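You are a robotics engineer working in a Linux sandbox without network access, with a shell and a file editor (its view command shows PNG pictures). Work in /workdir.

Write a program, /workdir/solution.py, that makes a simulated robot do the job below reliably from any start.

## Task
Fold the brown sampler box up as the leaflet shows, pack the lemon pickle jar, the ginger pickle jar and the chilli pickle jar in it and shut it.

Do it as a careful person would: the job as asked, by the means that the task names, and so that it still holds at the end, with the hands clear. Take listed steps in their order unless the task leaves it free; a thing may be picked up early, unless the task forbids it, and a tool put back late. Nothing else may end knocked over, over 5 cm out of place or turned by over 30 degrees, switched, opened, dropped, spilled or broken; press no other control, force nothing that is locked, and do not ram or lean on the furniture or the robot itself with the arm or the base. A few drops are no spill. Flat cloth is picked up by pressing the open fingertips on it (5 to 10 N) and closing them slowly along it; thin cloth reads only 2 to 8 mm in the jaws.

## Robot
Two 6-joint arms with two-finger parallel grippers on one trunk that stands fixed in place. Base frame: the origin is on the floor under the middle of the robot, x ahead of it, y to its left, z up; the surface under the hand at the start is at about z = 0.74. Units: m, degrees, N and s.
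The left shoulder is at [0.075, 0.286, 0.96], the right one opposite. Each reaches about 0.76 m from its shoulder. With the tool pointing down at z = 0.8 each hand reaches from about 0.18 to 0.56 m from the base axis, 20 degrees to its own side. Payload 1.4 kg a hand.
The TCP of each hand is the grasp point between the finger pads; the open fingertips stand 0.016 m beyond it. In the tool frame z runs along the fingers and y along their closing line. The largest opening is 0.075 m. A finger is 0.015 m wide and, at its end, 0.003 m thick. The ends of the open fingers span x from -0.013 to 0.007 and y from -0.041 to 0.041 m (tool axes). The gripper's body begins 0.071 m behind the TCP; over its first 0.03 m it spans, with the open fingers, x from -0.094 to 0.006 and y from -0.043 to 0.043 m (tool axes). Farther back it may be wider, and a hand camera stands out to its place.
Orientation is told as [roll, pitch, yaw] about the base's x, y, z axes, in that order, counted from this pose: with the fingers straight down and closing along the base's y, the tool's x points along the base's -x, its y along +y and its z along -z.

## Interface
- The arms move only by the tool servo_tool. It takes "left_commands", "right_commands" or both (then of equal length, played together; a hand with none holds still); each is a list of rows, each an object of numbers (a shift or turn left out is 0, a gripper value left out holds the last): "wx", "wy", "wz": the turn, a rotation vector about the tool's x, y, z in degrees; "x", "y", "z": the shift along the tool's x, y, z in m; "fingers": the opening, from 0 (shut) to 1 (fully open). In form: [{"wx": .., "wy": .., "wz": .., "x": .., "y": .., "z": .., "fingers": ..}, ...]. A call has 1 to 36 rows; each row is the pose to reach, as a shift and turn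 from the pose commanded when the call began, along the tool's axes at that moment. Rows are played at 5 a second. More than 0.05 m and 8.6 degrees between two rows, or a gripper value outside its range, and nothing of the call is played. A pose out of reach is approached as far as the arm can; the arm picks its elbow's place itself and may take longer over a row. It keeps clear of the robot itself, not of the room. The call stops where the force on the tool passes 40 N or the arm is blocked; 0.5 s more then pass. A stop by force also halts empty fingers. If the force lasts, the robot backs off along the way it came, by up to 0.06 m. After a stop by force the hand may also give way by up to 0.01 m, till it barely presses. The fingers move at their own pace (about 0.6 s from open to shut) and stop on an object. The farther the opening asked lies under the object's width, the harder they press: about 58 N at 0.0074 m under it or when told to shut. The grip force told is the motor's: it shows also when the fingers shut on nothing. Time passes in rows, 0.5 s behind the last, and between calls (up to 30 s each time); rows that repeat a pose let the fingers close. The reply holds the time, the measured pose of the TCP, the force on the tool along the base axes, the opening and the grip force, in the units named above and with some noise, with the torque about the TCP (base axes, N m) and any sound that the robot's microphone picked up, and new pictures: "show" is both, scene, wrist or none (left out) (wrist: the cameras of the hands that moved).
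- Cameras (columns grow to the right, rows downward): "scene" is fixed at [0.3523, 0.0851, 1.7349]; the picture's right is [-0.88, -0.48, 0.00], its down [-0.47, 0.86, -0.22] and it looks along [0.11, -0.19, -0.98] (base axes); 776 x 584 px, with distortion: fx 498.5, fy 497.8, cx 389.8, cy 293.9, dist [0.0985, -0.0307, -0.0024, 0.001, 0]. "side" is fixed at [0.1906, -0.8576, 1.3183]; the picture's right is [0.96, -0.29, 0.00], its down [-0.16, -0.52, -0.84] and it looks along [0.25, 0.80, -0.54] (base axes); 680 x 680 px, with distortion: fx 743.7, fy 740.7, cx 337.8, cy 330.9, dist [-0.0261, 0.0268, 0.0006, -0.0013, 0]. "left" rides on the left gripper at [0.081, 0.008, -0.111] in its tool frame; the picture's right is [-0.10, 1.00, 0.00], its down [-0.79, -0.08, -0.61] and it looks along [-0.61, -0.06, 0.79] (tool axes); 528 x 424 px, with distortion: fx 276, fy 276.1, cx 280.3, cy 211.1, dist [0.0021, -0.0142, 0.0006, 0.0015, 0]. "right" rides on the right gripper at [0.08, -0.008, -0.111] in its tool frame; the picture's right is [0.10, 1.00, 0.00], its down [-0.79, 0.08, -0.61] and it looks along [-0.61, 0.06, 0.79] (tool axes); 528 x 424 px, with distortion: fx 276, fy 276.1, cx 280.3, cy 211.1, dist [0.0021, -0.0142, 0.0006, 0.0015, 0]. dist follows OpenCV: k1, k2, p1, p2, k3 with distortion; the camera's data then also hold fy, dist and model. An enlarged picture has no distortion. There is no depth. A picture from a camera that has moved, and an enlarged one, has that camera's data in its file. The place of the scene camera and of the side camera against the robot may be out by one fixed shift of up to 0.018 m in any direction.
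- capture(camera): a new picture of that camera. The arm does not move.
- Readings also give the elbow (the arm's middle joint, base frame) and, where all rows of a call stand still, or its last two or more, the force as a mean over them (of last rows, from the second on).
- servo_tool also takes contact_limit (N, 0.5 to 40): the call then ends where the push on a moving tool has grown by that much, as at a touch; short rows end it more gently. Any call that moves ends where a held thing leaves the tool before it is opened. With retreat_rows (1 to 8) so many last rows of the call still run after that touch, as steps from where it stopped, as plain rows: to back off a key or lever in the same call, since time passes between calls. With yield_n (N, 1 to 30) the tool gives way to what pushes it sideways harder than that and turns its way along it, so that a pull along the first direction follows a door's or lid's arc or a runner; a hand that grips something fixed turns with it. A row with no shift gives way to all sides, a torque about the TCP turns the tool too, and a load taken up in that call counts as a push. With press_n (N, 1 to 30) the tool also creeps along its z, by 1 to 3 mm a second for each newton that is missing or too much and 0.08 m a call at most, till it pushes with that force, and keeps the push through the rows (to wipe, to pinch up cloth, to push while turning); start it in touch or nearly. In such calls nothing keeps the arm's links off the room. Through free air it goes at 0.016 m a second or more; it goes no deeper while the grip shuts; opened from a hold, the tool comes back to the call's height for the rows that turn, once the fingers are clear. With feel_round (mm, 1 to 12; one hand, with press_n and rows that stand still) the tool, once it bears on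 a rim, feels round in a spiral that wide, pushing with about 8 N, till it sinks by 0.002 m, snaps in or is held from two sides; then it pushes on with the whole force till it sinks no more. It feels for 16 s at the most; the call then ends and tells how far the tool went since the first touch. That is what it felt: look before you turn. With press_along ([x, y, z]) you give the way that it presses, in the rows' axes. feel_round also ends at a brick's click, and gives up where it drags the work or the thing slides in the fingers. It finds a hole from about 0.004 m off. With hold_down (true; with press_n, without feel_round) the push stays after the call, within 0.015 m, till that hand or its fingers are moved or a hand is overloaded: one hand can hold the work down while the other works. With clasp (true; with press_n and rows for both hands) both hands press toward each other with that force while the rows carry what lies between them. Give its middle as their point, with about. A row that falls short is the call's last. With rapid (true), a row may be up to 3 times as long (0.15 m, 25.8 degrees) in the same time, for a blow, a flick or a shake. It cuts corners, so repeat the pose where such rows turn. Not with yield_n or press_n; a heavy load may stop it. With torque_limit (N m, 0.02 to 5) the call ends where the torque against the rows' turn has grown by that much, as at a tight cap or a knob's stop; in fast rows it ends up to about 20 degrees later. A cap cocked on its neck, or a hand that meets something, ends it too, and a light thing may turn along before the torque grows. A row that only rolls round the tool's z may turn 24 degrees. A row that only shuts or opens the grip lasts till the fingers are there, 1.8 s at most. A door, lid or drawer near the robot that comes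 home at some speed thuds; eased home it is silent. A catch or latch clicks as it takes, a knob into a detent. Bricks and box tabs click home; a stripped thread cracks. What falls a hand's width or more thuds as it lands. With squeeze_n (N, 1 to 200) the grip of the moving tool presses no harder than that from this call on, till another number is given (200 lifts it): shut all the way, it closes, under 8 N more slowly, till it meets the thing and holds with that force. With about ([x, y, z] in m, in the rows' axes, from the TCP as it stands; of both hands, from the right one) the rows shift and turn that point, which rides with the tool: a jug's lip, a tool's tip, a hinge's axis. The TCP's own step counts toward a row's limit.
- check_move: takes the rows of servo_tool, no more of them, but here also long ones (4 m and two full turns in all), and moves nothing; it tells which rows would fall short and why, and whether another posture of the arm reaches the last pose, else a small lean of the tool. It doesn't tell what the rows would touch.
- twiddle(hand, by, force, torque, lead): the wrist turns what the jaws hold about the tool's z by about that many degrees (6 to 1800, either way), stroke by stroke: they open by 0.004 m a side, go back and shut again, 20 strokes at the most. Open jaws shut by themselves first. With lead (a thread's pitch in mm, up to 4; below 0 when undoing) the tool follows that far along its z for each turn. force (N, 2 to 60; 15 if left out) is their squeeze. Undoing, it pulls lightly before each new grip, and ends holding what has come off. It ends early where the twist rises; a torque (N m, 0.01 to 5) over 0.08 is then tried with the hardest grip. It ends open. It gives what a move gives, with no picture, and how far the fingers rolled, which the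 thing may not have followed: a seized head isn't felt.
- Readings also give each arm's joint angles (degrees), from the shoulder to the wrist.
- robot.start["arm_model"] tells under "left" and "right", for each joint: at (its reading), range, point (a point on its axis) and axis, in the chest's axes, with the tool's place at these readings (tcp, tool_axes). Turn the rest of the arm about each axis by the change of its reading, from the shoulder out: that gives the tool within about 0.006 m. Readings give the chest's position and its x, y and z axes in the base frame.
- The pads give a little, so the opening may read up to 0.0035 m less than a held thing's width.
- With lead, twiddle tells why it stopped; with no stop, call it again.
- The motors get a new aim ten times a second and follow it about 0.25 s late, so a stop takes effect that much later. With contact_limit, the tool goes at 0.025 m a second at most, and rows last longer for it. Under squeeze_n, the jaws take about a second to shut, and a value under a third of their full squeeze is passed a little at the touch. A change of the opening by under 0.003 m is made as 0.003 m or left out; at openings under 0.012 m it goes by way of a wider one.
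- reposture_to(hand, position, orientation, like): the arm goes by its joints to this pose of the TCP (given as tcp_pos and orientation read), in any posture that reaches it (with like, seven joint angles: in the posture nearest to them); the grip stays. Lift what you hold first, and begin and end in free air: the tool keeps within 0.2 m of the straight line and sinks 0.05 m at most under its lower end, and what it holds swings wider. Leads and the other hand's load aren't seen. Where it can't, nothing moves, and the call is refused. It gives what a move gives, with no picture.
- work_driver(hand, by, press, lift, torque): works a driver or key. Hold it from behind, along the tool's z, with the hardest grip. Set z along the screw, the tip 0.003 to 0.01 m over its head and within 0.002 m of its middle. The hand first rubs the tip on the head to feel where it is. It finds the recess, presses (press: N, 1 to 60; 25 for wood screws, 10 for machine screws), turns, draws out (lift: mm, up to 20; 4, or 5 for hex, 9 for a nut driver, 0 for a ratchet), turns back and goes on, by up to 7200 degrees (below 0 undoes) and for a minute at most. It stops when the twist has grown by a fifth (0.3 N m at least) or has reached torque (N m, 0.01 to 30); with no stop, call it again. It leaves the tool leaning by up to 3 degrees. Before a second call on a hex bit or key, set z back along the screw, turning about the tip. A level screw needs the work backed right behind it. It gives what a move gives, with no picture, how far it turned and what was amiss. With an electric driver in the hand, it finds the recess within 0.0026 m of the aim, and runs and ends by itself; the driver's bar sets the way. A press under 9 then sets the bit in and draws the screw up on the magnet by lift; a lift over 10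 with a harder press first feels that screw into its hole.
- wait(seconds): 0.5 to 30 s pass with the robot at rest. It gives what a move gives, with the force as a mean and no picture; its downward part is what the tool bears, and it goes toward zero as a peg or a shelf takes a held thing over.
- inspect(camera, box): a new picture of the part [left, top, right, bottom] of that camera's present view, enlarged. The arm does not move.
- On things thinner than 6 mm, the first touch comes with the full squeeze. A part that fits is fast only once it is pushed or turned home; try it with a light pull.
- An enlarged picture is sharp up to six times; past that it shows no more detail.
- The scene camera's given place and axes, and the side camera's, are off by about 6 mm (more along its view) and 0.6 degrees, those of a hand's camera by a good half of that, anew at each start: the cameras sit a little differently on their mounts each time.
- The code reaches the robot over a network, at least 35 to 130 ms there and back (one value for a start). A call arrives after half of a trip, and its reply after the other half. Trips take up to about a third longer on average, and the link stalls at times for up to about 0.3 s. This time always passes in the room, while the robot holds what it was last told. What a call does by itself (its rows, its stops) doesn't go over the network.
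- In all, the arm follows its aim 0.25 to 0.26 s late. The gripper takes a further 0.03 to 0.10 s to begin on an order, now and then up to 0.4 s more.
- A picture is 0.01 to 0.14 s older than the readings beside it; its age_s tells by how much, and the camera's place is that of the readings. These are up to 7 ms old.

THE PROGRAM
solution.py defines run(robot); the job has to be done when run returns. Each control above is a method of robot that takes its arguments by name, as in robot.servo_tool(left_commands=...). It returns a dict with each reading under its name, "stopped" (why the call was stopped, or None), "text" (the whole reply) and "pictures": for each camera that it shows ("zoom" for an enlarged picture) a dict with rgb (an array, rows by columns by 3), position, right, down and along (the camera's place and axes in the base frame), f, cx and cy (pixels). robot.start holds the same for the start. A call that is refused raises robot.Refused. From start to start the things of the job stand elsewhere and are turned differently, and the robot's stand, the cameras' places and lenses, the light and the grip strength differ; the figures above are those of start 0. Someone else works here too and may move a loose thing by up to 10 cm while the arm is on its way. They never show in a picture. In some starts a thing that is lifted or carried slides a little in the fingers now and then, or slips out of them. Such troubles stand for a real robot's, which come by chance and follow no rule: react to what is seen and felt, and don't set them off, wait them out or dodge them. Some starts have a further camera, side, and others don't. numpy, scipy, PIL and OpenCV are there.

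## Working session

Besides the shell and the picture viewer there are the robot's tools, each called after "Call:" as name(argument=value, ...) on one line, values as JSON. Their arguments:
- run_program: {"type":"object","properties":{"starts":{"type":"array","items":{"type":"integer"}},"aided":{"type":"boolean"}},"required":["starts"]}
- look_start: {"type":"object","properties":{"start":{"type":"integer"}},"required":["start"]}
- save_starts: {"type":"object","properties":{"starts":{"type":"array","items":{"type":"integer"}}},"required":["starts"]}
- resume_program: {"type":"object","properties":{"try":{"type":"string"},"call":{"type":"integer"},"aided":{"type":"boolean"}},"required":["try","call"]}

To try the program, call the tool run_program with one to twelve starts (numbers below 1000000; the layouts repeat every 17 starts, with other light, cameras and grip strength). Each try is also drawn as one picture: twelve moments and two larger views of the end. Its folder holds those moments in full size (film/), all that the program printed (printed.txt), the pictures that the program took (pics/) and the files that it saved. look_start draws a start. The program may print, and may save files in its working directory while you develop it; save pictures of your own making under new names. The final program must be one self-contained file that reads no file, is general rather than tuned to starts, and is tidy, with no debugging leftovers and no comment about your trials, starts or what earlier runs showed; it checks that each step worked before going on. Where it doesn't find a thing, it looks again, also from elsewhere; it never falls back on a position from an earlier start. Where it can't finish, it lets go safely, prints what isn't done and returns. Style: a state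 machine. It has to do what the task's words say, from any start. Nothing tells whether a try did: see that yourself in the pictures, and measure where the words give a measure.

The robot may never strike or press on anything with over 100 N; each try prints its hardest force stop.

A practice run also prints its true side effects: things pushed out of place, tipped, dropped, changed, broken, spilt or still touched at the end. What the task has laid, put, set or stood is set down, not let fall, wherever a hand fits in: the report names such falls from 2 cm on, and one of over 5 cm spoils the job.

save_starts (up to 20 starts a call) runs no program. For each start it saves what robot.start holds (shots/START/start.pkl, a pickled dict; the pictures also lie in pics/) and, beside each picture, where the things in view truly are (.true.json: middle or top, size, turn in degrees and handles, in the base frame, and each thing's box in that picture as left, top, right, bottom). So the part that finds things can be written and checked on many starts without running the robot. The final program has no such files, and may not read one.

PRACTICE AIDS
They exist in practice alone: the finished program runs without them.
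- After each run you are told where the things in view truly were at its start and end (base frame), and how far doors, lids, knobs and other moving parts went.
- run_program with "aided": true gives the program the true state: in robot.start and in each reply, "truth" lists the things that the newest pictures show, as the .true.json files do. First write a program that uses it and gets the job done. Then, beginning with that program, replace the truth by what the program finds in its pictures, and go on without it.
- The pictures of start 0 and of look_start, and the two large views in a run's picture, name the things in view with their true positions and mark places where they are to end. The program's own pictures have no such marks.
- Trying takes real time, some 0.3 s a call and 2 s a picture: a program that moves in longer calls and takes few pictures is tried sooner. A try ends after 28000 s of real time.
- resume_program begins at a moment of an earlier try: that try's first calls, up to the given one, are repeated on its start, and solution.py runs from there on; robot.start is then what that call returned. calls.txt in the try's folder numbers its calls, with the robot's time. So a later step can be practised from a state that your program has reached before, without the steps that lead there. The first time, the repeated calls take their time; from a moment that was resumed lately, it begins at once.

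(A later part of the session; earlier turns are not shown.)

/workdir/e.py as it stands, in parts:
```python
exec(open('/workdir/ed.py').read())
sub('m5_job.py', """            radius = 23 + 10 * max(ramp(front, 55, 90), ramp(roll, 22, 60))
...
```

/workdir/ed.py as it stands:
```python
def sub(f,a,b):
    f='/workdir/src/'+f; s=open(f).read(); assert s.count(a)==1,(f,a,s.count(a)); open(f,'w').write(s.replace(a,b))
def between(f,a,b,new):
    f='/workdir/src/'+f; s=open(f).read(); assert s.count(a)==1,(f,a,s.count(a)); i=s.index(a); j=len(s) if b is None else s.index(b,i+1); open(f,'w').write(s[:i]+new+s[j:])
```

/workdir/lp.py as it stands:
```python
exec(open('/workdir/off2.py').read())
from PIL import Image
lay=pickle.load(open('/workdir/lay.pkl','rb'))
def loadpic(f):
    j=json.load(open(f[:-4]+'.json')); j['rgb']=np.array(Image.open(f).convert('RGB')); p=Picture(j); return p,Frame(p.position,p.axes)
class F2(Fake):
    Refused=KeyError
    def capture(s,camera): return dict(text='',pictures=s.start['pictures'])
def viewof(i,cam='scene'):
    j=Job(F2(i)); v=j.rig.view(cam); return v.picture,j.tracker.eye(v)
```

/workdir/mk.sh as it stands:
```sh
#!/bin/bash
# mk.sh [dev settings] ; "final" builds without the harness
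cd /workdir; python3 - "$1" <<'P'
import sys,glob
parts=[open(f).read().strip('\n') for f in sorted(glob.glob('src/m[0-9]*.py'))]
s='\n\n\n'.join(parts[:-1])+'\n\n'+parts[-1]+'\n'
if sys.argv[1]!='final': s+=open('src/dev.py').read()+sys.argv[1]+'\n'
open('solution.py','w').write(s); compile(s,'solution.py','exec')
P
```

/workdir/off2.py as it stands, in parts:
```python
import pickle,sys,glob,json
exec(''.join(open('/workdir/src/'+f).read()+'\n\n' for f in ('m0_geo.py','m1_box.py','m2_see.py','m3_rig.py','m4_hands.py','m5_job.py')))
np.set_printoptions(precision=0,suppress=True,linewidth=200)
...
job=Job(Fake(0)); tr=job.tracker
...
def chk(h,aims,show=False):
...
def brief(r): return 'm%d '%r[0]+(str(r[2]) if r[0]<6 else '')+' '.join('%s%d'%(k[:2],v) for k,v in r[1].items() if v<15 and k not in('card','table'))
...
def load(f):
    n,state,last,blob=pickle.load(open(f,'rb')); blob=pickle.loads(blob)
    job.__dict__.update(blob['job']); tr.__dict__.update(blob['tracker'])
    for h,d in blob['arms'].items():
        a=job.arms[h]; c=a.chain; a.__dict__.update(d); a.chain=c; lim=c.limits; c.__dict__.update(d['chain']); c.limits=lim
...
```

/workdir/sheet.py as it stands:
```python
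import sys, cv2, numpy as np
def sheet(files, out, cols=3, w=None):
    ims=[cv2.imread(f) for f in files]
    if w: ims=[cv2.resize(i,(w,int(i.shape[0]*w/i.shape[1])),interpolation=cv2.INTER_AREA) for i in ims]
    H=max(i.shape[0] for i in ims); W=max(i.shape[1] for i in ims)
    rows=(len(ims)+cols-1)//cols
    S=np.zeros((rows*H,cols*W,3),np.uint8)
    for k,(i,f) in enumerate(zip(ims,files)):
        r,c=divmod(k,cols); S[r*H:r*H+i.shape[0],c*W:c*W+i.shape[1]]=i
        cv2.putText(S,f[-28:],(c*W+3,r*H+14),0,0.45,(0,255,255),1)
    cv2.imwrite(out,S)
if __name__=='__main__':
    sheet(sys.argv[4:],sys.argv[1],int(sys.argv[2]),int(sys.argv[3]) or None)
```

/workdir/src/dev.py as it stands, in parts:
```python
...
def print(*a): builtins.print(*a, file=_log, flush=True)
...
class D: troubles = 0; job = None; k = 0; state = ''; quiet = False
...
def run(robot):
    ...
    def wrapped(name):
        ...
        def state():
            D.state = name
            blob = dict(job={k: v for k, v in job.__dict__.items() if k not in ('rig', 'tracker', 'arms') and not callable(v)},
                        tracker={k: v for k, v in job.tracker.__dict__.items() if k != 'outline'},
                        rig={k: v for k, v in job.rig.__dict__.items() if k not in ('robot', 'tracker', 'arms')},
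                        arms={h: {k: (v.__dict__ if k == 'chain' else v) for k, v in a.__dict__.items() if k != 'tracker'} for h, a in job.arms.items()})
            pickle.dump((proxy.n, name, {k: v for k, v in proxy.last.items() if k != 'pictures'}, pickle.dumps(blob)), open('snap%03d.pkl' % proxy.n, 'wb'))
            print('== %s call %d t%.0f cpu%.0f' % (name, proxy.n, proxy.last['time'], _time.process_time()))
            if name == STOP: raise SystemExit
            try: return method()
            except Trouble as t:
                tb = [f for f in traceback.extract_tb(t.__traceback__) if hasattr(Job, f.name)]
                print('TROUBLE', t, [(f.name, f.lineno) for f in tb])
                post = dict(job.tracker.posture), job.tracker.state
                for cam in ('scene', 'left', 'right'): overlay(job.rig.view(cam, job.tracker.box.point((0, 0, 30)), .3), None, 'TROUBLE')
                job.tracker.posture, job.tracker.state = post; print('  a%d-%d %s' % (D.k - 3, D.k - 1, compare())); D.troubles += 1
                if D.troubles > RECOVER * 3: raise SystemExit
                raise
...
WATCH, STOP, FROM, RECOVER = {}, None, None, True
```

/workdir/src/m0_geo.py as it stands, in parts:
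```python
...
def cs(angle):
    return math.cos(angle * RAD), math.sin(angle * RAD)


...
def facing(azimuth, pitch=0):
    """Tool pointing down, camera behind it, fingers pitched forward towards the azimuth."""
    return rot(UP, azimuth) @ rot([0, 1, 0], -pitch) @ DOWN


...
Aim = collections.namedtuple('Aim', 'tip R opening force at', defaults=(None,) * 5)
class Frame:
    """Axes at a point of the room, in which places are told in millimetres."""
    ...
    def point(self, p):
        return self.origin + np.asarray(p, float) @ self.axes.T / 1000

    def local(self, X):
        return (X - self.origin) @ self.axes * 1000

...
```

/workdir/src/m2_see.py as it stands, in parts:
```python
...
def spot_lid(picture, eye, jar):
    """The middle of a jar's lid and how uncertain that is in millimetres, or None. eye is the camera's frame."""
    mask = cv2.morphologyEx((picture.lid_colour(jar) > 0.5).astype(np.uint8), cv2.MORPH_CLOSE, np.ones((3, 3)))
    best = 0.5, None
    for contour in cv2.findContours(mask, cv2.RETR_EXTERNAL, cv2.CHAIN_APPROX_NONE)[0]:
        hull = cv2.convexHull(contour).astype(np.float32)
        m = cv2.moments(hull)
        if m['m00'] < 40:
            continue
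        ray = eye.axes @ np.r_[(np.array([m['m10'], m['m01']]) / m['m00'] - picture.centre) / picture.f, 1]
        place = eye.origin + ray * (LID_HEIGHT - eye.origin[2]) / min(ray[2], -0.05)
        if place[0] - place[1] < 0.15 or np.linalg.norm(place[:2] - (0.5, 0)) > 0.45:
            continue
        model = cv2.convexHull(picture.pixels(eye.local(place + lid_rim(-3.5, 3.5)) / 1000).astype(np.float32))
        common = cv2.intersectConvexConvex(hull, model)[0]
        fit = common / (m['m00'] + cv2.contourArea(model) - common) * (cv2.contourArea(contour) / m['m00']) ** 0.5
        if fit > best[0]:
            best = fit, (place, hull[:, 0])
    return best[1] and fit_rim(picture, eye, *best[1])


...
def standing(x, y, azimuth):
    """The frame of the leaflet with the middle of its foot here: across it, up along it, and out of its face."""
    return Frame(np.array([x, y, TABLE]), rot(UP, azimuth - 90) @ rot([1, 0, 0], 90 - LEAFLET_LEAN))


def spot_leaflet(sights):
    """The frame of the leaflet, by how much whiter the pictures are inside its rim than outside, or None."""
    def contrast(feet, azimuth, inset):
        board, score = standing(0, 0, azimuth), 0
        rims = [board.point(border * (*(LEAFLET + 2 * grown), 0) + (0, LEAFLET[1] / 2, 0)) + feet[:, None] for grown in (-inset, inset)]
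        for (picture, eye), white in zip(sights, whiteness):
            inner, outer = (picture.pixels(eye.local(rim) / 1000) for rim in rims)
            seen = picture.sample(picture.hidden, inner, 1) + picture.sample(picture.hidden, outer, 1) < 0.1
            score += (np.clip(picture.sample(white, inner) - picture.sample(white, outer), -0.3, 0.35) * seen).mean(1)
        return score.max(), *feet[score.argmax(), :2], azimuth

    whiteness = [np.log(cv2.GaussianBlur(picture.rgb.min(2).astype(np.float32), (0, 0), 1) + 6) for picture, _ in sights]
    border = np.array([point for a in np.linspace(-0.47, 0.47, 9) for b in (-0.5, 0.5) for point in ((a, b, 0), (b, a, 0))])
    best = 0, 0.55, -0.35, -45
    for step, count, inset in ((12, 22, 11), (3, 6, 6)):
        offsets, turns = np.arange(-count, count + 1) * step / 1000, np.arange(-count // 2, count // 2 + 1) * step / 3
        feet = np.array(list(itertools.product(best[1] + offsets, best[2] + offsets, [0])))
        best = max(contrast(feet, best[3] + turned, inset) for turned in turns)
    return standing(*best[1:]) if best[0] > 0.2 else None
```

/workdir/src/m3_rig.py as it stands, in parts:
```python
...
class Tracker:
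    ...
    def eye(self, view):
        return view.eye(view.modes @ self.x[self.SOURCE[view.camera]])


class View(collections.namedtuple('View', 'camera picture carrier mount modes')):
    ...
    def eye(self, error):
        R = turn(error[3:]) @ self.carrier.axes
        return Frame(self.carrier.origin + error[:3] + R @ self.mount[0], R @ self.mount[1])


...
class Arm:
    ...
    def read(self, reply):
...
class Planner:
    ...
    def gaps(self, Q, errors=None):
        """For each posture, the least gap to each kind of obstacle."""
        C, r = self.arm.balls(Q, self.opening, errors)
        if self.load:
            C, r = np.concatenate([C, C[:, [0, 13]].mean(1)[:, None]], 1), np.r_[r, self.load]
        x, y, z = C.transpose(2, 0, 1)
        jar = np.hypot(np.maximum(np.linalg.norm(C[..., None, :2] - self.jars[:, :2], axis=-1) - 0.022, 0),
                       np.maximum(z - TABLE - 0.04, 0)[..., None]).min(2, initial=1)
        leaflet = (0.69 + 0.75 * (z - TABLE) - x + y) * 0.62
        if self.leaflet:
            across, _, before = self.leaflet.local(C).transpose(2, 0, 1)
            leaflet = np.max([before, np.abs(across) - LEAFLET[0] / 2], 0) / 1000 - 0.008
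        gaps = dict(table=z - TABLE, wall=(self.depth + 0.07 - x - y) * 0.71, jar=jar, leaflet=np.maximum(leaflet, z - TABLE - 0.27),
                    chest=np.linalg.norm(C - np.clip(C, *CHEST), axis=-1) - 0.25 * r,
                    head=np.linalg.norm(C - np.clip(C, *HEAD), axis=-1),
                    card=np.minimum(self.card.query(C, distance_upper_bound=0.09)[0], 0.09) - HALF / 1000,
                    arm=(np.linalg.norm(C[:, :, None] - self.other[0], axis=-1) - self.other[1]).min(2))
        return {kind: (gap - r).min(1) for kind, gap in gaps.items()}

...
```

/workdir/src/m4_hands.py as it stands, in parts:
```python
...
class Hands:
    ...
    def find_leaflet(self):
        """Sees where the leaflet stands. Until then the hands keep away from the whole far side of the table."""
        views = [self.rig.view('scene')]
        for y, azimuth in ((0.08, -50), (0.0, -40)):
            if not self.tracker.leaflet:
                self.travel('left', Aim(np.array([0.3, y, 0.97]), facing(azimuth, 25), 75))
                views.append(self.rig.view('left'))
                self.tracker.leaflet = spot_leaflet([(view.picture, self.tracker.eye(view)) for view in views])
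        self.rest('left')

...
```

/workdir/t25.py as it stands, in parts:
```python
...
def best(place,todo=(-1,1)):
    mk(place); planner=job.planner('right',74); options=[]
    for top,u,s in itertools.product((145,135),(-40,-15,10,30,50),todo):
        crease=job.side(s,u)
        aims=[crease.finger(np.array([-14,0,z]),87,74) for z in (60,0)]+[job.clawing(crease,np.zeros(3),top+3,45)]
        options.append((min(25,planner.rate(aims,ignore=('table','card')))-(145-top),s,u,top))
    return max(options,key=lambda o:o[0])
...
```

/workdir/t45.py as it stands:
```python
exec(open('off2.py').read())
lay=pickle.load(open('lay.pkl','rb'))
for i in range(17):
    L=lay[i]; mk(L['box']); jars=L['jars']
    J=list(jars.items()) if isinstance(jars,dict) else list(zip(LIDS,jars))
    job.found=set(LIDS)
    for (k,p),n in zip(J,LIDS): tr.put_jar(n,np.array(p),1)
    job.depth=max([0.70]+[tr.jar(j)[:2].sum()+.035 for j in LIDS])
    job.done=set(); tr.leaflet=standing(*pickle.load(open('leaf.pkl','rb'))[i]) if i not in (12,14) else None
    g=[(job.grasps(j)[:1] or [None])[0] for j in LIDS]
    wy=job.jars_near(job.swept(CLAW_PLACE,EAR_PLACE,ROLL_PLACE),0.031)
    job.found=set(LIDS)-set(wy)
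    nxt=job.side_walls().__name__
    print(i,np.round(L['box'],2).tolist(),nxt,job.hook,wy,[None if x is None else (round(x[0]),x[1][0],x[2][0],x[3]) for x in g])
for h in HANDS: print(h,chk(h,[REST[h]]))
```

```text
truly, at the end (base frame, m): brown sampler box middle [0.503, -0.16, 0.741], turned 155.0 degrees; lemon pickle jar middle [0.582, 0.055, 0.76], turned 112.0 degrees; brown sampler box inside top [0.503, -0.162, 0.743], turned 155.0 degrees; ginger pickle jar middle [0.44, 0.176, 0.76], turned 132.0 degrees; chilli pickle jar middle [0.687, -0.004, 0.76], turned 164.0 degrees; brown sampler box lid flap middle [0.37, -0.45, 0.741], turned to 0.0 degrees (shut 90.0, open 0.0); brown sampler box right lid wing middle [0.324, -0.32, 0.741], turned to 0.0 degrees (shut 90.0, open 0.0); brown sampler box lid middle [0.413, -0.358, 0.741], turned to 0.0 degrees (shut 90.0, open 0.0); brown sampler box right back ear middle [0.361, -0.217, 0.741], turned to 0.0 degrees (shut 90.0, open 0.0); brown sampler box left lid wing middle [0.499, -0.401, 0.741], turned to 0.0 degrees (shut 90.0, open 0.0); brown sampler box back wall middle [0.457, -0.261, 0.741], turned to -0.0 degrees (shut 90.0, open 0.0); brown sampler box left back ear middle [0.553, -0.305, 0.741], turned to 0.0 degrees (shut 90.0, open 0.0); brown sampler box right side middle [0.407, -0.116, 0.741], turned to 0.0 degrees (shut 90.0, open 0.0); brown sampler box right front ear middle [0.454, -0.014, 0.741], turned to -0.0 degrees (shut 90.0, open 0.0); leaflet middle [0.693, -0.364, 0.873], turned -123.0 degrees; brown sampler box left side middle [0.6, -0.205, 0.741], turned to 0.0 degrees (shut 90.0, open 0.0)
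truly, parts that move: brown sampler box right back ear turns from 90 (shut) to 0 (open) degrees: 0 at the start, 0 to 0 on the way, 0 at the end; brown sampler box right side turns from 90 (shut) to 0 (open) degrees: 0 at the start, 0 to 0 on the way, 0 at the end; brown sampler box right lid wing turns from 90 (shut) to 0 (open) degrees: 0 at the start, 0 to 0 on the way, 0 at the end; brown sampler box back wall turns from 90 (shut) to 0 (open) degrees: -0 at the start, -0 to -0 on the way, -0 at the end; brown sampler box lid turns from 90 (shut) to 0 (open) degrees: 0 at the start, 0 to 0 on the way, 0 at the end; brown sampler box right front ear turns from 90 (shut) to 0 (open) degrees: -0 at the start, -0 to -0 on the way, -0 at the end; brown sampler box left back ear turns from 90 (shut) to 0 (open) degrees: 0 at the start, 0 to 0 on the way, 0 at the end; brown sampler box lid flap turns from 90 (shut) to 0 (open) degrees: 0 at the start, 0 to 0 on the way, 0 at the end

start 150: the program ran to its end; ended at 38 s after 18 calls; force stops 0; side effects: none; picture: runs/112_start150/film.png
truly, at the start (base frame, m): brown sampler box middle [0.38, -0.14, 0.741], turned 120.0 degrees; lemon pickle jar middle [0.677, 0.054, 0.76], turned 36.0 degrees; brown sampler box inside top [0.378, -0.141, 0.743], turned 120.0 degrees; ginger pickle jar middle [0.641, -0.028, 0.76], turned 103.0 degrees; chilli pickle jar middle [0.518, 0.064, 0.76], turned -40.0 degrees; brown sampler box back wall middle [0.283, -0.196, 0.741], turned to -0.0 degrees (shut 90.0, open 0.0); brown sampler box right back ear middle [0.231, -0.103, 0.741], turned to 0.0 degrees (shut 90.0, open 0.0); brown sampler box right front ear middle [0.424, 0.008, 0.741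], turned to -0.0 degrees (shut 90.0, open 0.0); brown sampler box right side middle [0.326, -0.048, 0.741], turned to 0.0 degrees (shut 90.0, open 0.0); brown sampler box left back ear middle [0.337, -0.287, 0.741], turned to 0.0 degrees (shut 90.0, open 0.0); brown sampler box lid middle [0.191, -0.249, 0.741], turned to 0.0 degrees (shut 90.0, open 0.0); brown sampler box right lid wing middle [0.141, -0.167, 0.741], turned to 0.0 degrees (shut 90.0, open 0.0); brown sampler box left side middle [0.433, -0.232, 0.741], turned to 0.0 degrees (shut 90.0, open 0.0); brown sampler box left lid wing middle [0.237, -0.333, 0.741], turned to 0.0 degrees (shut 90.0, open 0.0); brown sampler box front wall middle [0.476, -0.084, 0.741], turned to -0.0 degrees (shut 90.0, open 0.0); brown sampler box wall top middle [0.5, -0.07, 0.741], turned to -0.0 degrees (shut 90.0, open 0.0)
truly, at the end (base frame, m): brown sampler box middle [0.38, -0.14, 0.741], turned 120.0 degrees; lemon pickle jar middle [0.677, 0.054, 0.76], turned 36.0 degrees; brown sampler box inside top [0.378, -0.141, 0.743], turned 120.0 degrees; ginger pickle jar middle [0.641, -0.028, 0.76], turned 103.0 degrees; chilli pickle jar middle [0.518, 0.064, 0.76], turned -40.0 degrees; brown sampler box left lid wing middle [0.237, -0.333, 0.741], turned to 0.0 degrees (shut 90.0, open 0.0); leaflet middle [0.457, -0.458, 0.873], turned -141.0 degrees; brown sampler box left back ear middle [0.337, -0.287, 0.741], turned to 0.0 degrees (shut 90.0, open 0.0); brown sampler box lid middle [0.191, -0.249, 0.741], turned to 0.0 degrees (shut 90.0, open 0.0); brown sampler box lid flap middle [0.104, -0.299, 0.741], turned to 0.0 degrees (shut 90.0, open 0.0); brown sampler box back wall middle [0.283, -0.196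, 0.741], turned to -0.0 degrees (shut 90.0, open 0.0); brown sampler box left side middle [0.433, -0.232, 0.741], turned to 0.0 degrees (shut 90.0, open 0.0); brown sampler box right lid wing middle [0.141, -0.167, 0.741], turned to 0.0 degrees (shut 90.0, open 0.0); brown sampler box right front ear middle [0.424, 0.008, 0.741], turned to -0.0 degrees (shut 90.0, open 0.0); brown sampler box right back ear middle [0.231, -0.103, 0.741], turned to 0.0 degrees (shut 90.0, open 0.0); brown sampler box right side middle [0.326, -0.048, 0.741], turned to 0.0 degrees (shut 90.0, open 0.0)
truly, parts that move: brown sampler box back wall turns from 90 (shut) to 0 (open) degrees: -0 at the start, -0 to -0 on the way, -0 at the end; brown sampler box right back ear turns from 90 (shut) to 0 (open) degrees: 0 at the start, 0 to 0 on the way, 0 at the end; brown sampler box right front ear turns from 90 (shut) to 0 (open) degrees: -0 at the start, -0 to -0 on the way, -0 at the end; brown sampler box right side turns from 90 (shut) to 0 (open) degrees: 0 at the start, 0 to 0 on the way, 0 at the end; brown sampler box left back ear turns from 90 (shut) to 0 (open) degrees: 0 at the start, 0 to 0 on the way, 0 at the end; brown sampler box lid turns from 90 (shut) to 0 (open) degrees: 0 at the start, 0 to 0 on the way, 0 at the end; brown sampler box right lid wing turns from 90 (shut) to 0 (open) degrees: 0 at the start, 0 to 0 on the way, 0 at the end; brown sampler box left side turns from 90 (shut) to 0 (open) degrees: 0 at the start, 0 to 0 on the way, 0 at the end

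start 151: the program ran to its end; ended at 40 s after 18 calls; force stops 0; side effects: none; picture: runs/112_start151/film.png
truly, at the start (base frame, m): brown sampler box middle [0.335, -0.186, 0.741], turned 141.0 degrees; lemon pickle jar middle [0.423, 0.05, 0.76], turned 86.0 degrees; brown sampler box inside top [0.334, -0.188, 0.743], turned 141.0 degrees; ginger pickle jar middle [0.6, -0.047, 0.76], turned -135.0 degrees; chilli pickle jar middle [0.476, 0.117, 0.76], turned -77.0 degrees; brown sampler box back wall middle [0.265, -0.273, 0.741], turned to -0.0 degrees (shut 90.0, open 0.0); brown sampler box left back ear middle [0.349, -0.339, 0.741], turned to 0.0 degrees (shut 90.0, open 0.0); brown sampler box left side middle [0.418, -0.252, 0.741], turned to 0.0 degrees (shut 90.0, open 0.0); brown sampler box right front ear middle [0.322, -0.032, 0.741], turned to -0.0 degrees (shut 90.0, open 0.0); brown sampler box right side middle [0.252, -0.12, 0.741], turned to 0.0 degrees (shut 90.0, open 0.0); brown sampler box right back ear middle [0.183, -0.207, 0.741], turned to 0.0 degrees (shut 90.0, open 0.0); brown sampler box lid middle [0.199, -0.356, 0.741], turned to 0.0 degrees (shut 90.0, open 0.0); brown sampler box left lid wing middle [0.272, -0.419, 0.741], turned to 0.0 degrees (shut 90.0, open 0.0); brown sampler box front wall middle [0.404, -0.099, 0.741], turned to -0.0 degrees (shut 90.0, open 0.0); brown sampler box left front ear middle [0.488, -0.164, 0.741], turned to -0.0 degrees (shut 90.0, open 0.0); brown sampler box wall top middle [0.421, -0.077, 0.741], turned to -0.0 degrees (shut 90.0, open 0.0)
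truly, at the end (base frame, m): brown sampler box middle [0.335, -0.186, 0.741], turned 141.0 degrees; lemon pickle jar middle [0.423, 0.05, 0.76], turned 86.0 degrees; brown sampler box inside top [0.334, -0.188, 0.743], turned 141.0 degrees; ginger pickle jar middle [0.6, -0.047, 0.76], turned -135.0 degrees; chilli pickle jar middle [0.476, 0.117, 0.76], turned -77.0 degrees; brown sampler box left lid wing middle [0.272, -0.419, 0.741], turned to 0.0 degrees (shut 90.0, open 0.0); brown sampler box lid middle [0.199, -0.356, 0.741], turned to 0.0 degrees (shut 90.0, open 0.0); brown sampler box left back ear middle [0.349, -0.339, 0.741], turned to 0.0 degrees (shut 90.0, open 0.0); brown sampler box back wall middle [0.265, -0.273, 0.741], turned to -0.0 degrees (shut 90.0, open 0.0); brown sampler box lid flap middle [0.136, -0.436, 0.741], turned to 0.0 degrees (shut 90.0, open 0.0); leaflet middle [0.487, -0.485, 0.873], turned -126.0 degrees; brown sampler box right lid wing middle [0.122, -0.299, 0.741], turned to 0.0 degrees (shut 90.0, open 0.0); brown sampler box left side middle [0.418, -0.252, 0.741], turned to 0.0 degrees (shut 90.0, open 0.0); brown sampler box right back ear middle [0.183, -0.207, 0.741], turned to 0.0 degrees (shut 90.0, open 0.0); brown sampler box right side middle [0.252, -0.12, 0.741], turned to 0.0 degrees (shut 90.0, open 0.0); brown sampler box right front ear middle [0.322, -0.032, 0.741], turned to -0.0 degrees (shut 90.0, open 0.0)
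truly, parts that move: brown sampler box back wall turns from 90 (shut) to 0 (open) degrees: -0 at the start, -0 to -0 on the way, -0 at the end; brown sampler box left back ear turns from 90 (shut) to 0 (open) degrees: 0 at the start, 0 to 0 on the way, 0 at the end; brown sampler box left side turns from 90 (shut) to 0 (open) degrees: 0 at the start, 0 to 0 on the way, 0 at the end; brown sampler box right front ear turns from 90 (shut) to 0 (open) degrees: -0 at the start, -0 to -0 on the way, -0 at the end; brown sampler box right side turns from 90 (shut) to 0 (open) degrees: 0 at the start, 0 to 0 on the way, 0 at the end; brown sampler box right back ear turns from 90 (shut) to 0 (open) degrees: 0 at the start, 0 to 0 on the way, 0 at the end; brown sampler box lid turns from 90 (shut) to 0 (open) degrees: 0 at the start, 0 to 0 on the way, 0 at the end; brown sampler box left lid wing turns from 90 (shut) to 0 (open) degrees: 0 at the start, 0 to 0 on the way, 0 at the end

start 152: the program ran to its end; ended at 42 s after 18 calls; force stops 0; side effects: none; picture: runs/112_start152/film.png
truly, at the start (base frame, m): brown sampler box middle [0.338, -0.038, 0.741], turned 142.0 degrees; lemon pickle jar middle [0.453, 0.157, 0.76], turned 134.0 degrees; brown sampler box inside top [0.337, -0.039, 0.743], turned 142.0 degrees; ginger pickle jar middle [0.55, 0.144, 0.76], turned -141.0 degrees; chilli pickle jar middle [0.661, 0.144, 0.76], turned -177.0 degrees; brown sampler box back wall middle [0.269, -0.125, 0.741], turned to -0.0 degrees (shut 90.0, open 0.0); brown sampler box left back ear middle [0.353, -0.19, 0.741], turned to 0.0 degrees (shut 90.0, open 0.0); brown sampler box left side middle [0.421, -0.103, 0.741], turned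 to 0.0 degrees (shut 90.0, open 0.0); brown sampler box lid middle [0.203, -0.208, 0.741], turned to 0.0 degrees (shut 90.0, open 0.0); brown sampler box left lid wing middle [0.277, -0.27, 0.741], turned to 0.0 degrees (shut 90.0, open 0.0); brown sampler box right back ear middle [0.186, -0.059, 0.741], turned to 0.0 degrees (shut 90.0, open 0.0); brown sampler box right side middle [0.255, 0.028, 0.741], turned to 0.0 degrees (shut 90.0, open 0.0); brown sampler box right lid wing middle [0.126, -0.151, 0.741], turned to 0.0 degrees (shut 90.0, open 0.0); brown sampler box front wall middle [0.407, 0.05, 0.741], turned to -0.0 degrees (shut 90.0, open 0.0); brown sampler box right front ear middle [0.325, 0.116, 0.741], turned to -0.0 degrees (shut 90.0, open 0.0); brown sampler box left front ear middle [0.491, -0.015, 0.741], turned to -0.0 degrees (shut 90.0, open 0.0)
truly, at the end (base frame, m): brown sampler box middle [0.338, -0.038, 0.741], turned 142.0 degrees; lemon pickle jar middle [0.453, 0.157, 0.76], turned 134.0 degrees; brown sampler box inside top [0.337, -0.039, 0.743], turned 142.0 degrees; ginger pickle jar middle [0.55, 0.144, 0.76], turned -141.0 degrees; chilli pickle jar middle [0.661, 0.144, 0.76], turned -177.0 degrees; brown sampler box left lid wing middle [0.277, -0.27, 0.741], turned to 0.0 degrees (shut 90.0, open 0.0); brown sampler box right front ear middle [0.325, 0.116, 0.741], turned to -0.0 degrees (shut 90.0, open 0.0); brown sampler box lid flap middle [0.141, -0.288, 0.741], turned to 0.0 degrees (shut 90.0, open 0.0); brown sampler box lid middle [0.203, -0.208, 0.741], turned to 0.0 degrees (shut 90.0, open 0.0); brown sampler box left back ear middle [0.353, -0.19, 0.741], turned to 0.0 degrees (shut 90.0, open 0.0);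 brown sampler box right side middle [0.255, 0.028, 0.741], turned to 0.0 degrees (shut 90.0, open 0.0); brown sampler box inner wall middle [0.441, 0.093, 0.741], turned to 0.0 degrees (shut 90.0, open 0.0); brown sampler box wall top middle [0.424, 0.072, 0.741], turned to -0.0 degrees (shut 90.0, open 0.0); brown sampler box front wall middle [0.407, 0.05, 0.741], turned to -0.0 degrees (shut 90.0, open 0.0); brown sampler box back wall middle [0.269, -0.125, 0.741], turned to -0.0 degrees (shut 90.0, open 0.0); leaflet middle [0.597, -0.317, 0.873], turned -144.0 degrees
truly, parts that move: brown sampler box back wall turns from 90 (shut) to 0 (open) degrees: -0 at the start, -0 to -0 on the way, -0 at the end; brown sampler box left back ear turns from 90 (shut) to 0 (open) degrees: 0 at the start, 0 to 0 on the way, 0 at the end; brown sampler box left side turns from 90 (shut) to 0 (open) degrees: 0 at the start, 0 to 0 on the way, 0 at the end; brown sampler box lid turns from 90 (shut) to 0 (open) degrees: 0 at the start, 0 to 0 on the way, 0 at the end; brown sampler box left lid wing turns from 90 (shut) to 0 (open) degrees: 0 at the start, 0 to 0 on the way, 0 at the end; brown sampler box right back ear turns from 90 (shut) to 0 (open) degrees: 0 at the start, 0 to 0 on the way, 0 at the end; brown sampler box right side turns from 90 (shut) to 0 (open) degrees: 0 at the start, 0 to 0 on the way, 0 at the end; brown sampler box right lid wing turns from 90 (shut) to 0 (open) degrees: 0 at the start, 0 to 0 on the way, 0 at the end

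start 146: the program ran to its end; ended at 41 s after 18 calls; force stops 0; side effects: none; picture: runs/112_start146/film.png
truly, at the start (base frame, m): brown sampler box middle [0.443, 0.019, 0.741], turned 140.0 degrees; lemon pickle jar middle [0.639, 0.212, 0.76], turned -66.0 degrees; brown sampler box inside top [0.442, 0.018, 0.743], turned 140.0 degrees; ginger pickle jar middle [0.679, 0.127, 0.76], turned 172.0 degrees; chilli pickle jar middle [0.747, -0.003, 0.76], turned -141.0 degrees; brown sampler box back wall middle [0.372, -0.067, 0.741], turned to -0.0 degrees (shut 90.0, open 0.0); brown sampler box lid middle [0.305, -0.148, 0.741], turned to 0.0 degrees (shut 90.0, open 0.0); brown sampler box right lid wing middle [0.229, -0.089, 0.741], turned to 0.0 degrees (shut 90.0, open 0.0); brown sampler box right back ear middle [0.291, 0.001, 0.741], turned to 0.0 degrees (shut 90.0, open 0.0); brown sampler box left lid wing middle [0.377, -0.212, 0.741], turned to 0.0 degrees (shut 90.0, open 0.0); brown sampler box left back ear middle [0.454, -0.134, 0.741], turned to 0.0 degrees (shut 90.0, open 0.0); brown sampler box lid flap middle [0.24, -0.226, 0.741], turned to 0.0 degrees (shut 90.0, open 0.0); brown sampler box right side middle [0.362, 0.087, 0.741], turned to 0.0 degrees (shut 90.0, open 0.0); brown sampler box left side middle [0.525, -0.049, 0.741], turned to 0.0 degrees (shut 90.0, open 0.0); brown sampler box right front ear middle [0.434, 0.173, 0.741], turned to -0.0 degrees (shut 90.0, open 0.0); brown sampler box front wall middle [0.514, 0.105, 0.741], turned to -0.0 degrees (shut 90.0, open 0.0)
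truly, at the end (base frame, m): brown sampler box middle [0.443, 0.019, 0.741], turned 140.0 degrees; lemon pickle jar middle [0.639, 0.212, 0.76], turned -66.0 degrees; brown sampler box inside top [0.442, 0.018, 0.743], turned 140.0 degrees; ginger pickle jar middle [0.679, 0.127, 0.76], turned 172.0 degrees; chilli pickle jar middle [0.747, -0.003, 0.76], turned -141.0 degrees; brown sampler box lid flap middle [0.24, -0.226, 0.741], turned to 0.0 degrees (shut 90.0, open 0.0); brown sampler box right front ear middle [0.434, 0.173, 0.741], turned to -0.0 degrees (shut 90.0, open 0.0); brown sampler box right side middle [0.362, 0.087, 0.741], turned to 0.0 degrees (shut 90.0, open 0.0); brown sampler box left lid wing middle [0.377, -0.212, 0.741], turned to 0.0 degrees (shut 90.0, open 0.0); brown sampler box right back ear middle [0.291, 0.001, 0.741], turned to 0.0 degrees (shut 90.0, open 0.0); brown sampler box lid middle [0.305, -0.148, 0.741], turned to 0.0 degrees (shut 90.0, open 0.0); brown sampler box front wall middle [0.514, 0.105, 0.741], turned to -0.0 degrees (shut 90.0, open 0.0); brown sampler box wall top middle [0.532, 0.126, 0.741], turned to -0.0 degrees (shut 90.0, open 0.0); brown sampler box inner wall middle [0.55, 0.147, 0.741], turned to 0.0 degrees (shut 90.0, open 0.0); leaflet middle [0.608, -0.298, 0.873], turned -152.0 degrees; brown sampler box right lid wing middle [0.229, -0.089, 0.741], turned to 0.0 degrees (shut 90.0, open 0.0)
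truly, parts that move: brown sampler box back wall turns from 90 (shut) to 0 (open) degrees: -0 at the start, -0 to -0 on the way, -0 at the end; brown sampler box lid turns from 90 (shut) to 0 (open) degrees: 0 at the start, 0 to 0 on the way, 0 at the end; brown sampler box right lid wing turns from 90 (shut) to 0 (open) degrees: 0 at the start, 0 to 0 on the way, 0 at the end; brown sampler box right back ear turns from 90 (shut) to 0 (open) degrees: 0 at the start, 0 to 0 on the way, 0 at the end; brown sampler box left lid wing turns from 90 (shut) to 0 (open) degrees: 0 at the start, 0 to 0 on the way, 0 at the end; brown sampler box left back ear turns from 90 (shut) to 0 (open) degrees: 0 at the start, 0 to 0 on the way, 0 at the end; brown sampler box lid flap turns from 90 (shut) to 0 (open) degrees: 0 at the start, 0 to 0 on the way, 0 at the end; brown sampler box right side turns from 90 (shut) to 0 (open) degrees: 0 at the start, 0 to 0 on the way, 0 at the end
```

```bash
cd /workdir && tail -12 runs/112_start142/log.txt; ls runs/112_start142/pics
```

```text
Traceback (most recent call last):
  File "solution.py", line 2251, in run
    try: job.work(getattr(job, state))
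         ~~~~~~~~^^^^^^^^^^^^^^^^^^^^^
  File "solution.py", line 2106, in work
    state = state()
  File "solution.py", line 2236, in state
    pickle.dump((proxy.n, name, {k: v for k, v in proxy.last.items() if k != 'pictures'}, pickle.dumps(blob)), open('snap%03d.pkl' % proxy.n, 'wb'))
                                                                                          ~~~~~~~~~~~~^^^^^^
_pickle.PicklingError: Can't pickle <class '<run_path>.Frame'>: import of module '<run_path>' failed

END call 18 t38 cpu8
000_left.json
000_left.png
000_right.json
000_right.png
000_scene.json
000_scene.png
000_side.json
000_side.png
003_scene.json
003_scene.png
004_scene.json
004_scene.png
006_right.json
006_right.png
009_right.json
009_right.png
013_left.json
013_left.png
015_left.json
015_left.png
018_scene.json
018_scene.png
020_left.json
020_left.png
```

```bash
cd /workdir && python3 - <<'E'
exec(open('/workdir/ed.py').read())
sub('m2_see.py','return standing(*best[1:]) if best[0] > 0.2 else None','return best[1:] if best[0] > 0.2 else None')
sub('m2_see.py','"""The frame of the leaflet, by how','"""Where the leaflet stands, by how')
sub('m3_rig.py','self.leaflet.local(C)','standing(*self.leaflet).local(C)')
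E
sed -i "s/tr.leaflet=standing(\*pickle.load(open('leaf.pkl','rb'))\[i\]) if i not in (12,14) else None/tr.leaflet=pickle.load(open('leaf.pkl','rb'))[i]/" t45.py
cat > t48.py <<'E'
exec(open('lp.py').read())
src=open('src/m2_see.py').read(); exec(src[src.index('def spot_leaflet'):].replace("return best[1:] if best[0] > 0.2 else None","return best"))
T={142:(.424,-.474,-137),144:(.602,-.399,-147),145:(.617,-.374,-149),147:(.586,-.33,-152),148:(.539,-.413,-129),149:(.693,-.364,-123),150:(.457,-.458,-141),151:(.487,-.485,-126),152:(.597,-.317,-144),146:(.608,-.298,-152)}
R=pickle.load(open('leaf.pkl','rb'))
for n,(x,y,a) in T.items():
    a+=90; c,s=cs(a); foot=np.array([x-.076*c,y-.076*s]); R[n%17]=(*foot,a)
    f=sorted(glob.glob(f'runs/112_start{n}/pics/*.png')); sc=[x for x in f if 'scene' in x][-1]; le=[x for x in f if 'left' in x][-1]
    out=''
    for S in ([sc,le],[le]):
        b=spot_leaflet([loadpic(x) for x in S]); out+='  %.2f %s %.0f'%(b[0],(np.array(b[1:3])-foot)*1000,b[3]-a)
    print(n,out)
pickle.dump(R,open('leaf.pkl','wb'))
E
python3 t48.py; python3 t45.py | sed -n '13p;15p'
```

```text
142   0.30 [-5. 11.] 0  0.17 [199. 152.] 6
144   0.37 [-2.  6.] 1  0.19 [ 112. -132.] -3
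145   0.43 [-31.  34.] 0  0.19 [119. -11.] -18
147   0.27 [  60. -123.] 23  0.26 [114. -69.] -1
148   0.30 [ 34. -54.] 0  0.24 [46. 18.] 1
149   0.27 [-19.  -0.] -1  0.22 [ 29. -72.] -1
150   0.22 [225.  82.] -11  0.19 [231.  79.] -17
151   0.23 [ 88. 120.] -1  0.15 [ 52. 129.] 10
152   0.26 [ 94. -46.] -3  0.22 [ 85. -31.] -5
146   0.30 [-4.  7.] 0  0.18 [ 128. -149.] 5
12 [0.33, -0.13, 35.0] claw_wall [-1, 0, 145] ['ginger', 'chilli'] [(8, 'l', 45, 0), (15, 'l', 22, 0), (15, 'l', 22, 0)]
14 [0.38, -0.14, 30.0] claw_wall [-1, 0, 145] ['chilli'] [(5, 'l', 45, 0), (8, 'r', 38, 0), (14, 'l', 22, 0)]
```

```bash
cd /workdir && python3 sheet.py v/a.png 3 480 runs/112_start{147,148,150}/pics/020_left.png runs/112_start{147,148,150}/pics/018_scene.png
```

```text
(no output)
```

View /workdir/v/a.png

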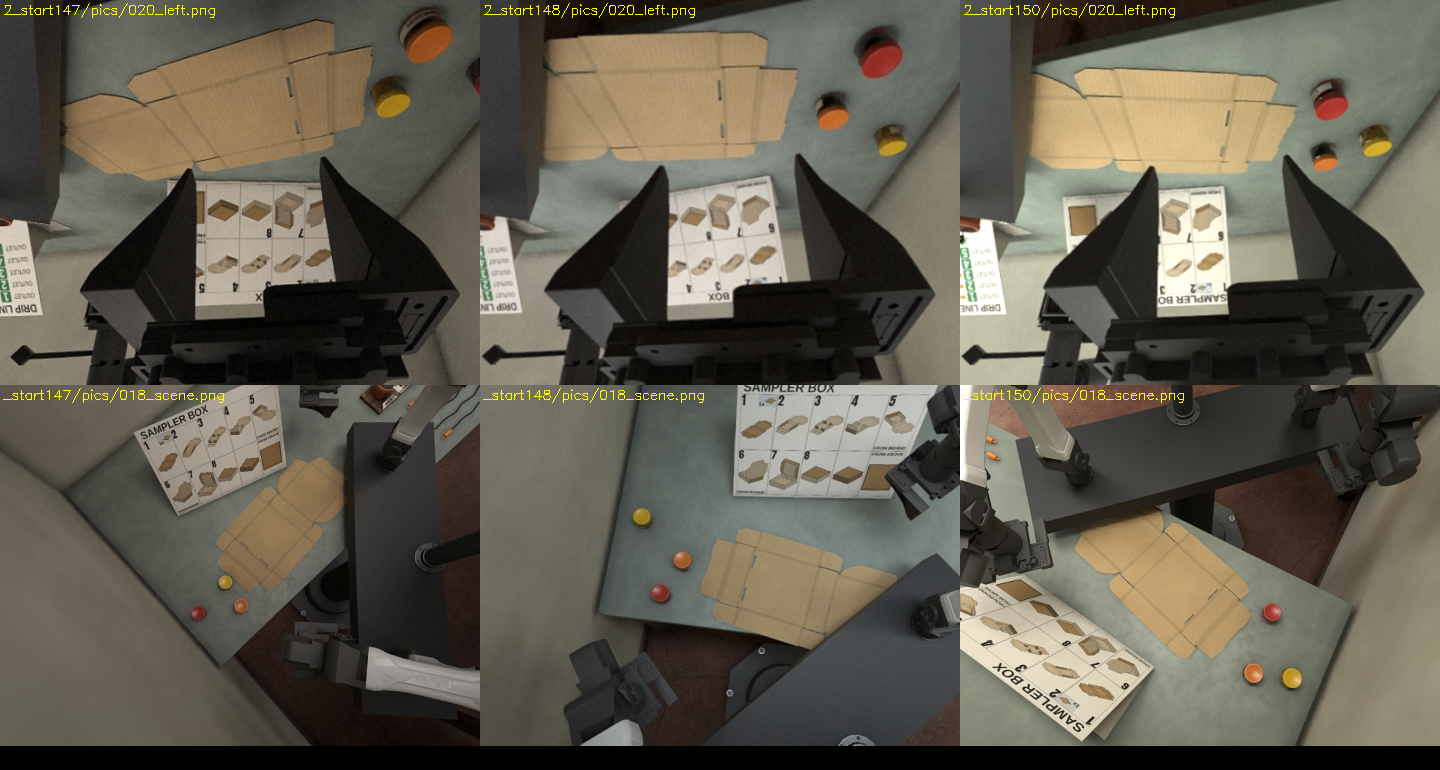

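```bash
cd /workdir && cat > t50.py <<'E'
exec(open('lp.py').read())
R=pickle.load(open('leaf.pkl','rb')); a=job.arms['left']
for tip,az,pitch in (((.3,.08,.97),-50,25),((.34,-.02,1.02),-50,55),((.36,-.05,1.02),-50,55),((.36,-.05,1.0),-50,60),((.38,-.02,1.0),-40,55),((.38,.02,1.0),-55,55),((.34,-.06,1.05),-45,55)):
    aim=Aim(np.array(tip),facing(az,pitch),75); eye=Frame(aim.tip+aim.R@a.mount[0],aim.R@a.mount[1])
    U=np.array([eye.local(standing(*R[i]).point(np.array([[-214,0,0],[214,0,0],[214,303,0],[-214,303,0]]))) for i in R]); uv=U[...,:2]/U[...,2:]*276+(280,211)
    r=chk('left',[aim]); print(tip,az,pitch,brief(r),r[1]['leaflet'],r[1]['head'],uv.min((0,1)),uv.max((0,1)),np.median(uv[:,:,1],0))
E
python3 t50.py
```

```text
(0.3, 0.08, 0.97) -50 25 m36  389 71 [ 95. 178.] [404. 337.] [200. 220. 334. 325.]
(0.34, -0.02, 1.02) -50 55 m59  331 58 [ 31. -20.] [423. 199.] [ 23.  60. 193. 179.]
(0.36, -0.05, 1.02) -50 55 m67  300 58 [ 13. -43.] [436. 199.] [  8.  50. 192. 177.]
(0.36, -0.05, 1.0) -50 60 m56  291 60 [ -3. -59.] [444. 190.] [ -6.  37. 183. 167.]
(0.38, -0.02, 1.0) -40 55 m61  297 62 [-95. -12.] [369. 213.] [ 33.  45. 206. 191.]
(0.38, 0.02, 1.0) -55 55 m57  318 79 [43. -2.] [412. 207.] [ 39.  79. 201. 187.]
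(0.34, -0.06, 1.05) -45 55 m63  323 49 [-13. -58.] [422. 186.] [ -4.  23. 180. 166.]
```

```bash
cd /workdir && python3 - <<'E'
exec(open('/workdir/ed.py').read())
sub('m4_hands.py',"for y, azimuth in ((0.08, -50), (0.0, -40)):","for azimuth in (-50, -35):")
sub('m4_hands.py',"Aim(np.array([0.3, y, 0.97]), facing(azimuth, 25), 75)","Aim(np.array([0.35, -0.02, 1.02]), facing(azimuth, 50), 75)")
sub('dev.py',"            if name == STOP:","            if name == 'clear_table' and not D.seen.get('leaf'): D.seen['leaf'] = 1; print('   ! leaflet', job.tracker.leaflet and np.array(job.tracker.leaflet) * (1000, 1000, 1))\n            if name == STOP:")
E
./mk.sh "WATCH={};RECOVER=True" && python3 -c "
import pickle,numpy as np;R=pickle.load(open('leaf.pkl','rb'));print({i:np.round(np.array(R[i])*(1000,1000,1)).tolist() for i in (6,8,9,10,11,12,13,14,15,16)})"
```

```text
{6: [372.0, -418.0, -47.0], 8: [561.0, -335.0, -57.0], 9: [578.0, -309.0, -59.0], 10: [572.0, -231.0, -62.0], 11: [550.0, -263.0, -62.0], 12: [480.0, -365.0, -39.0], 13: [629.0, -323.0, -33.0], 14: [409.0, -399.0, -51.0], 15: [426.0, -440.0, -36.0], 16: [552.0, -256.0, -54.0]}
```

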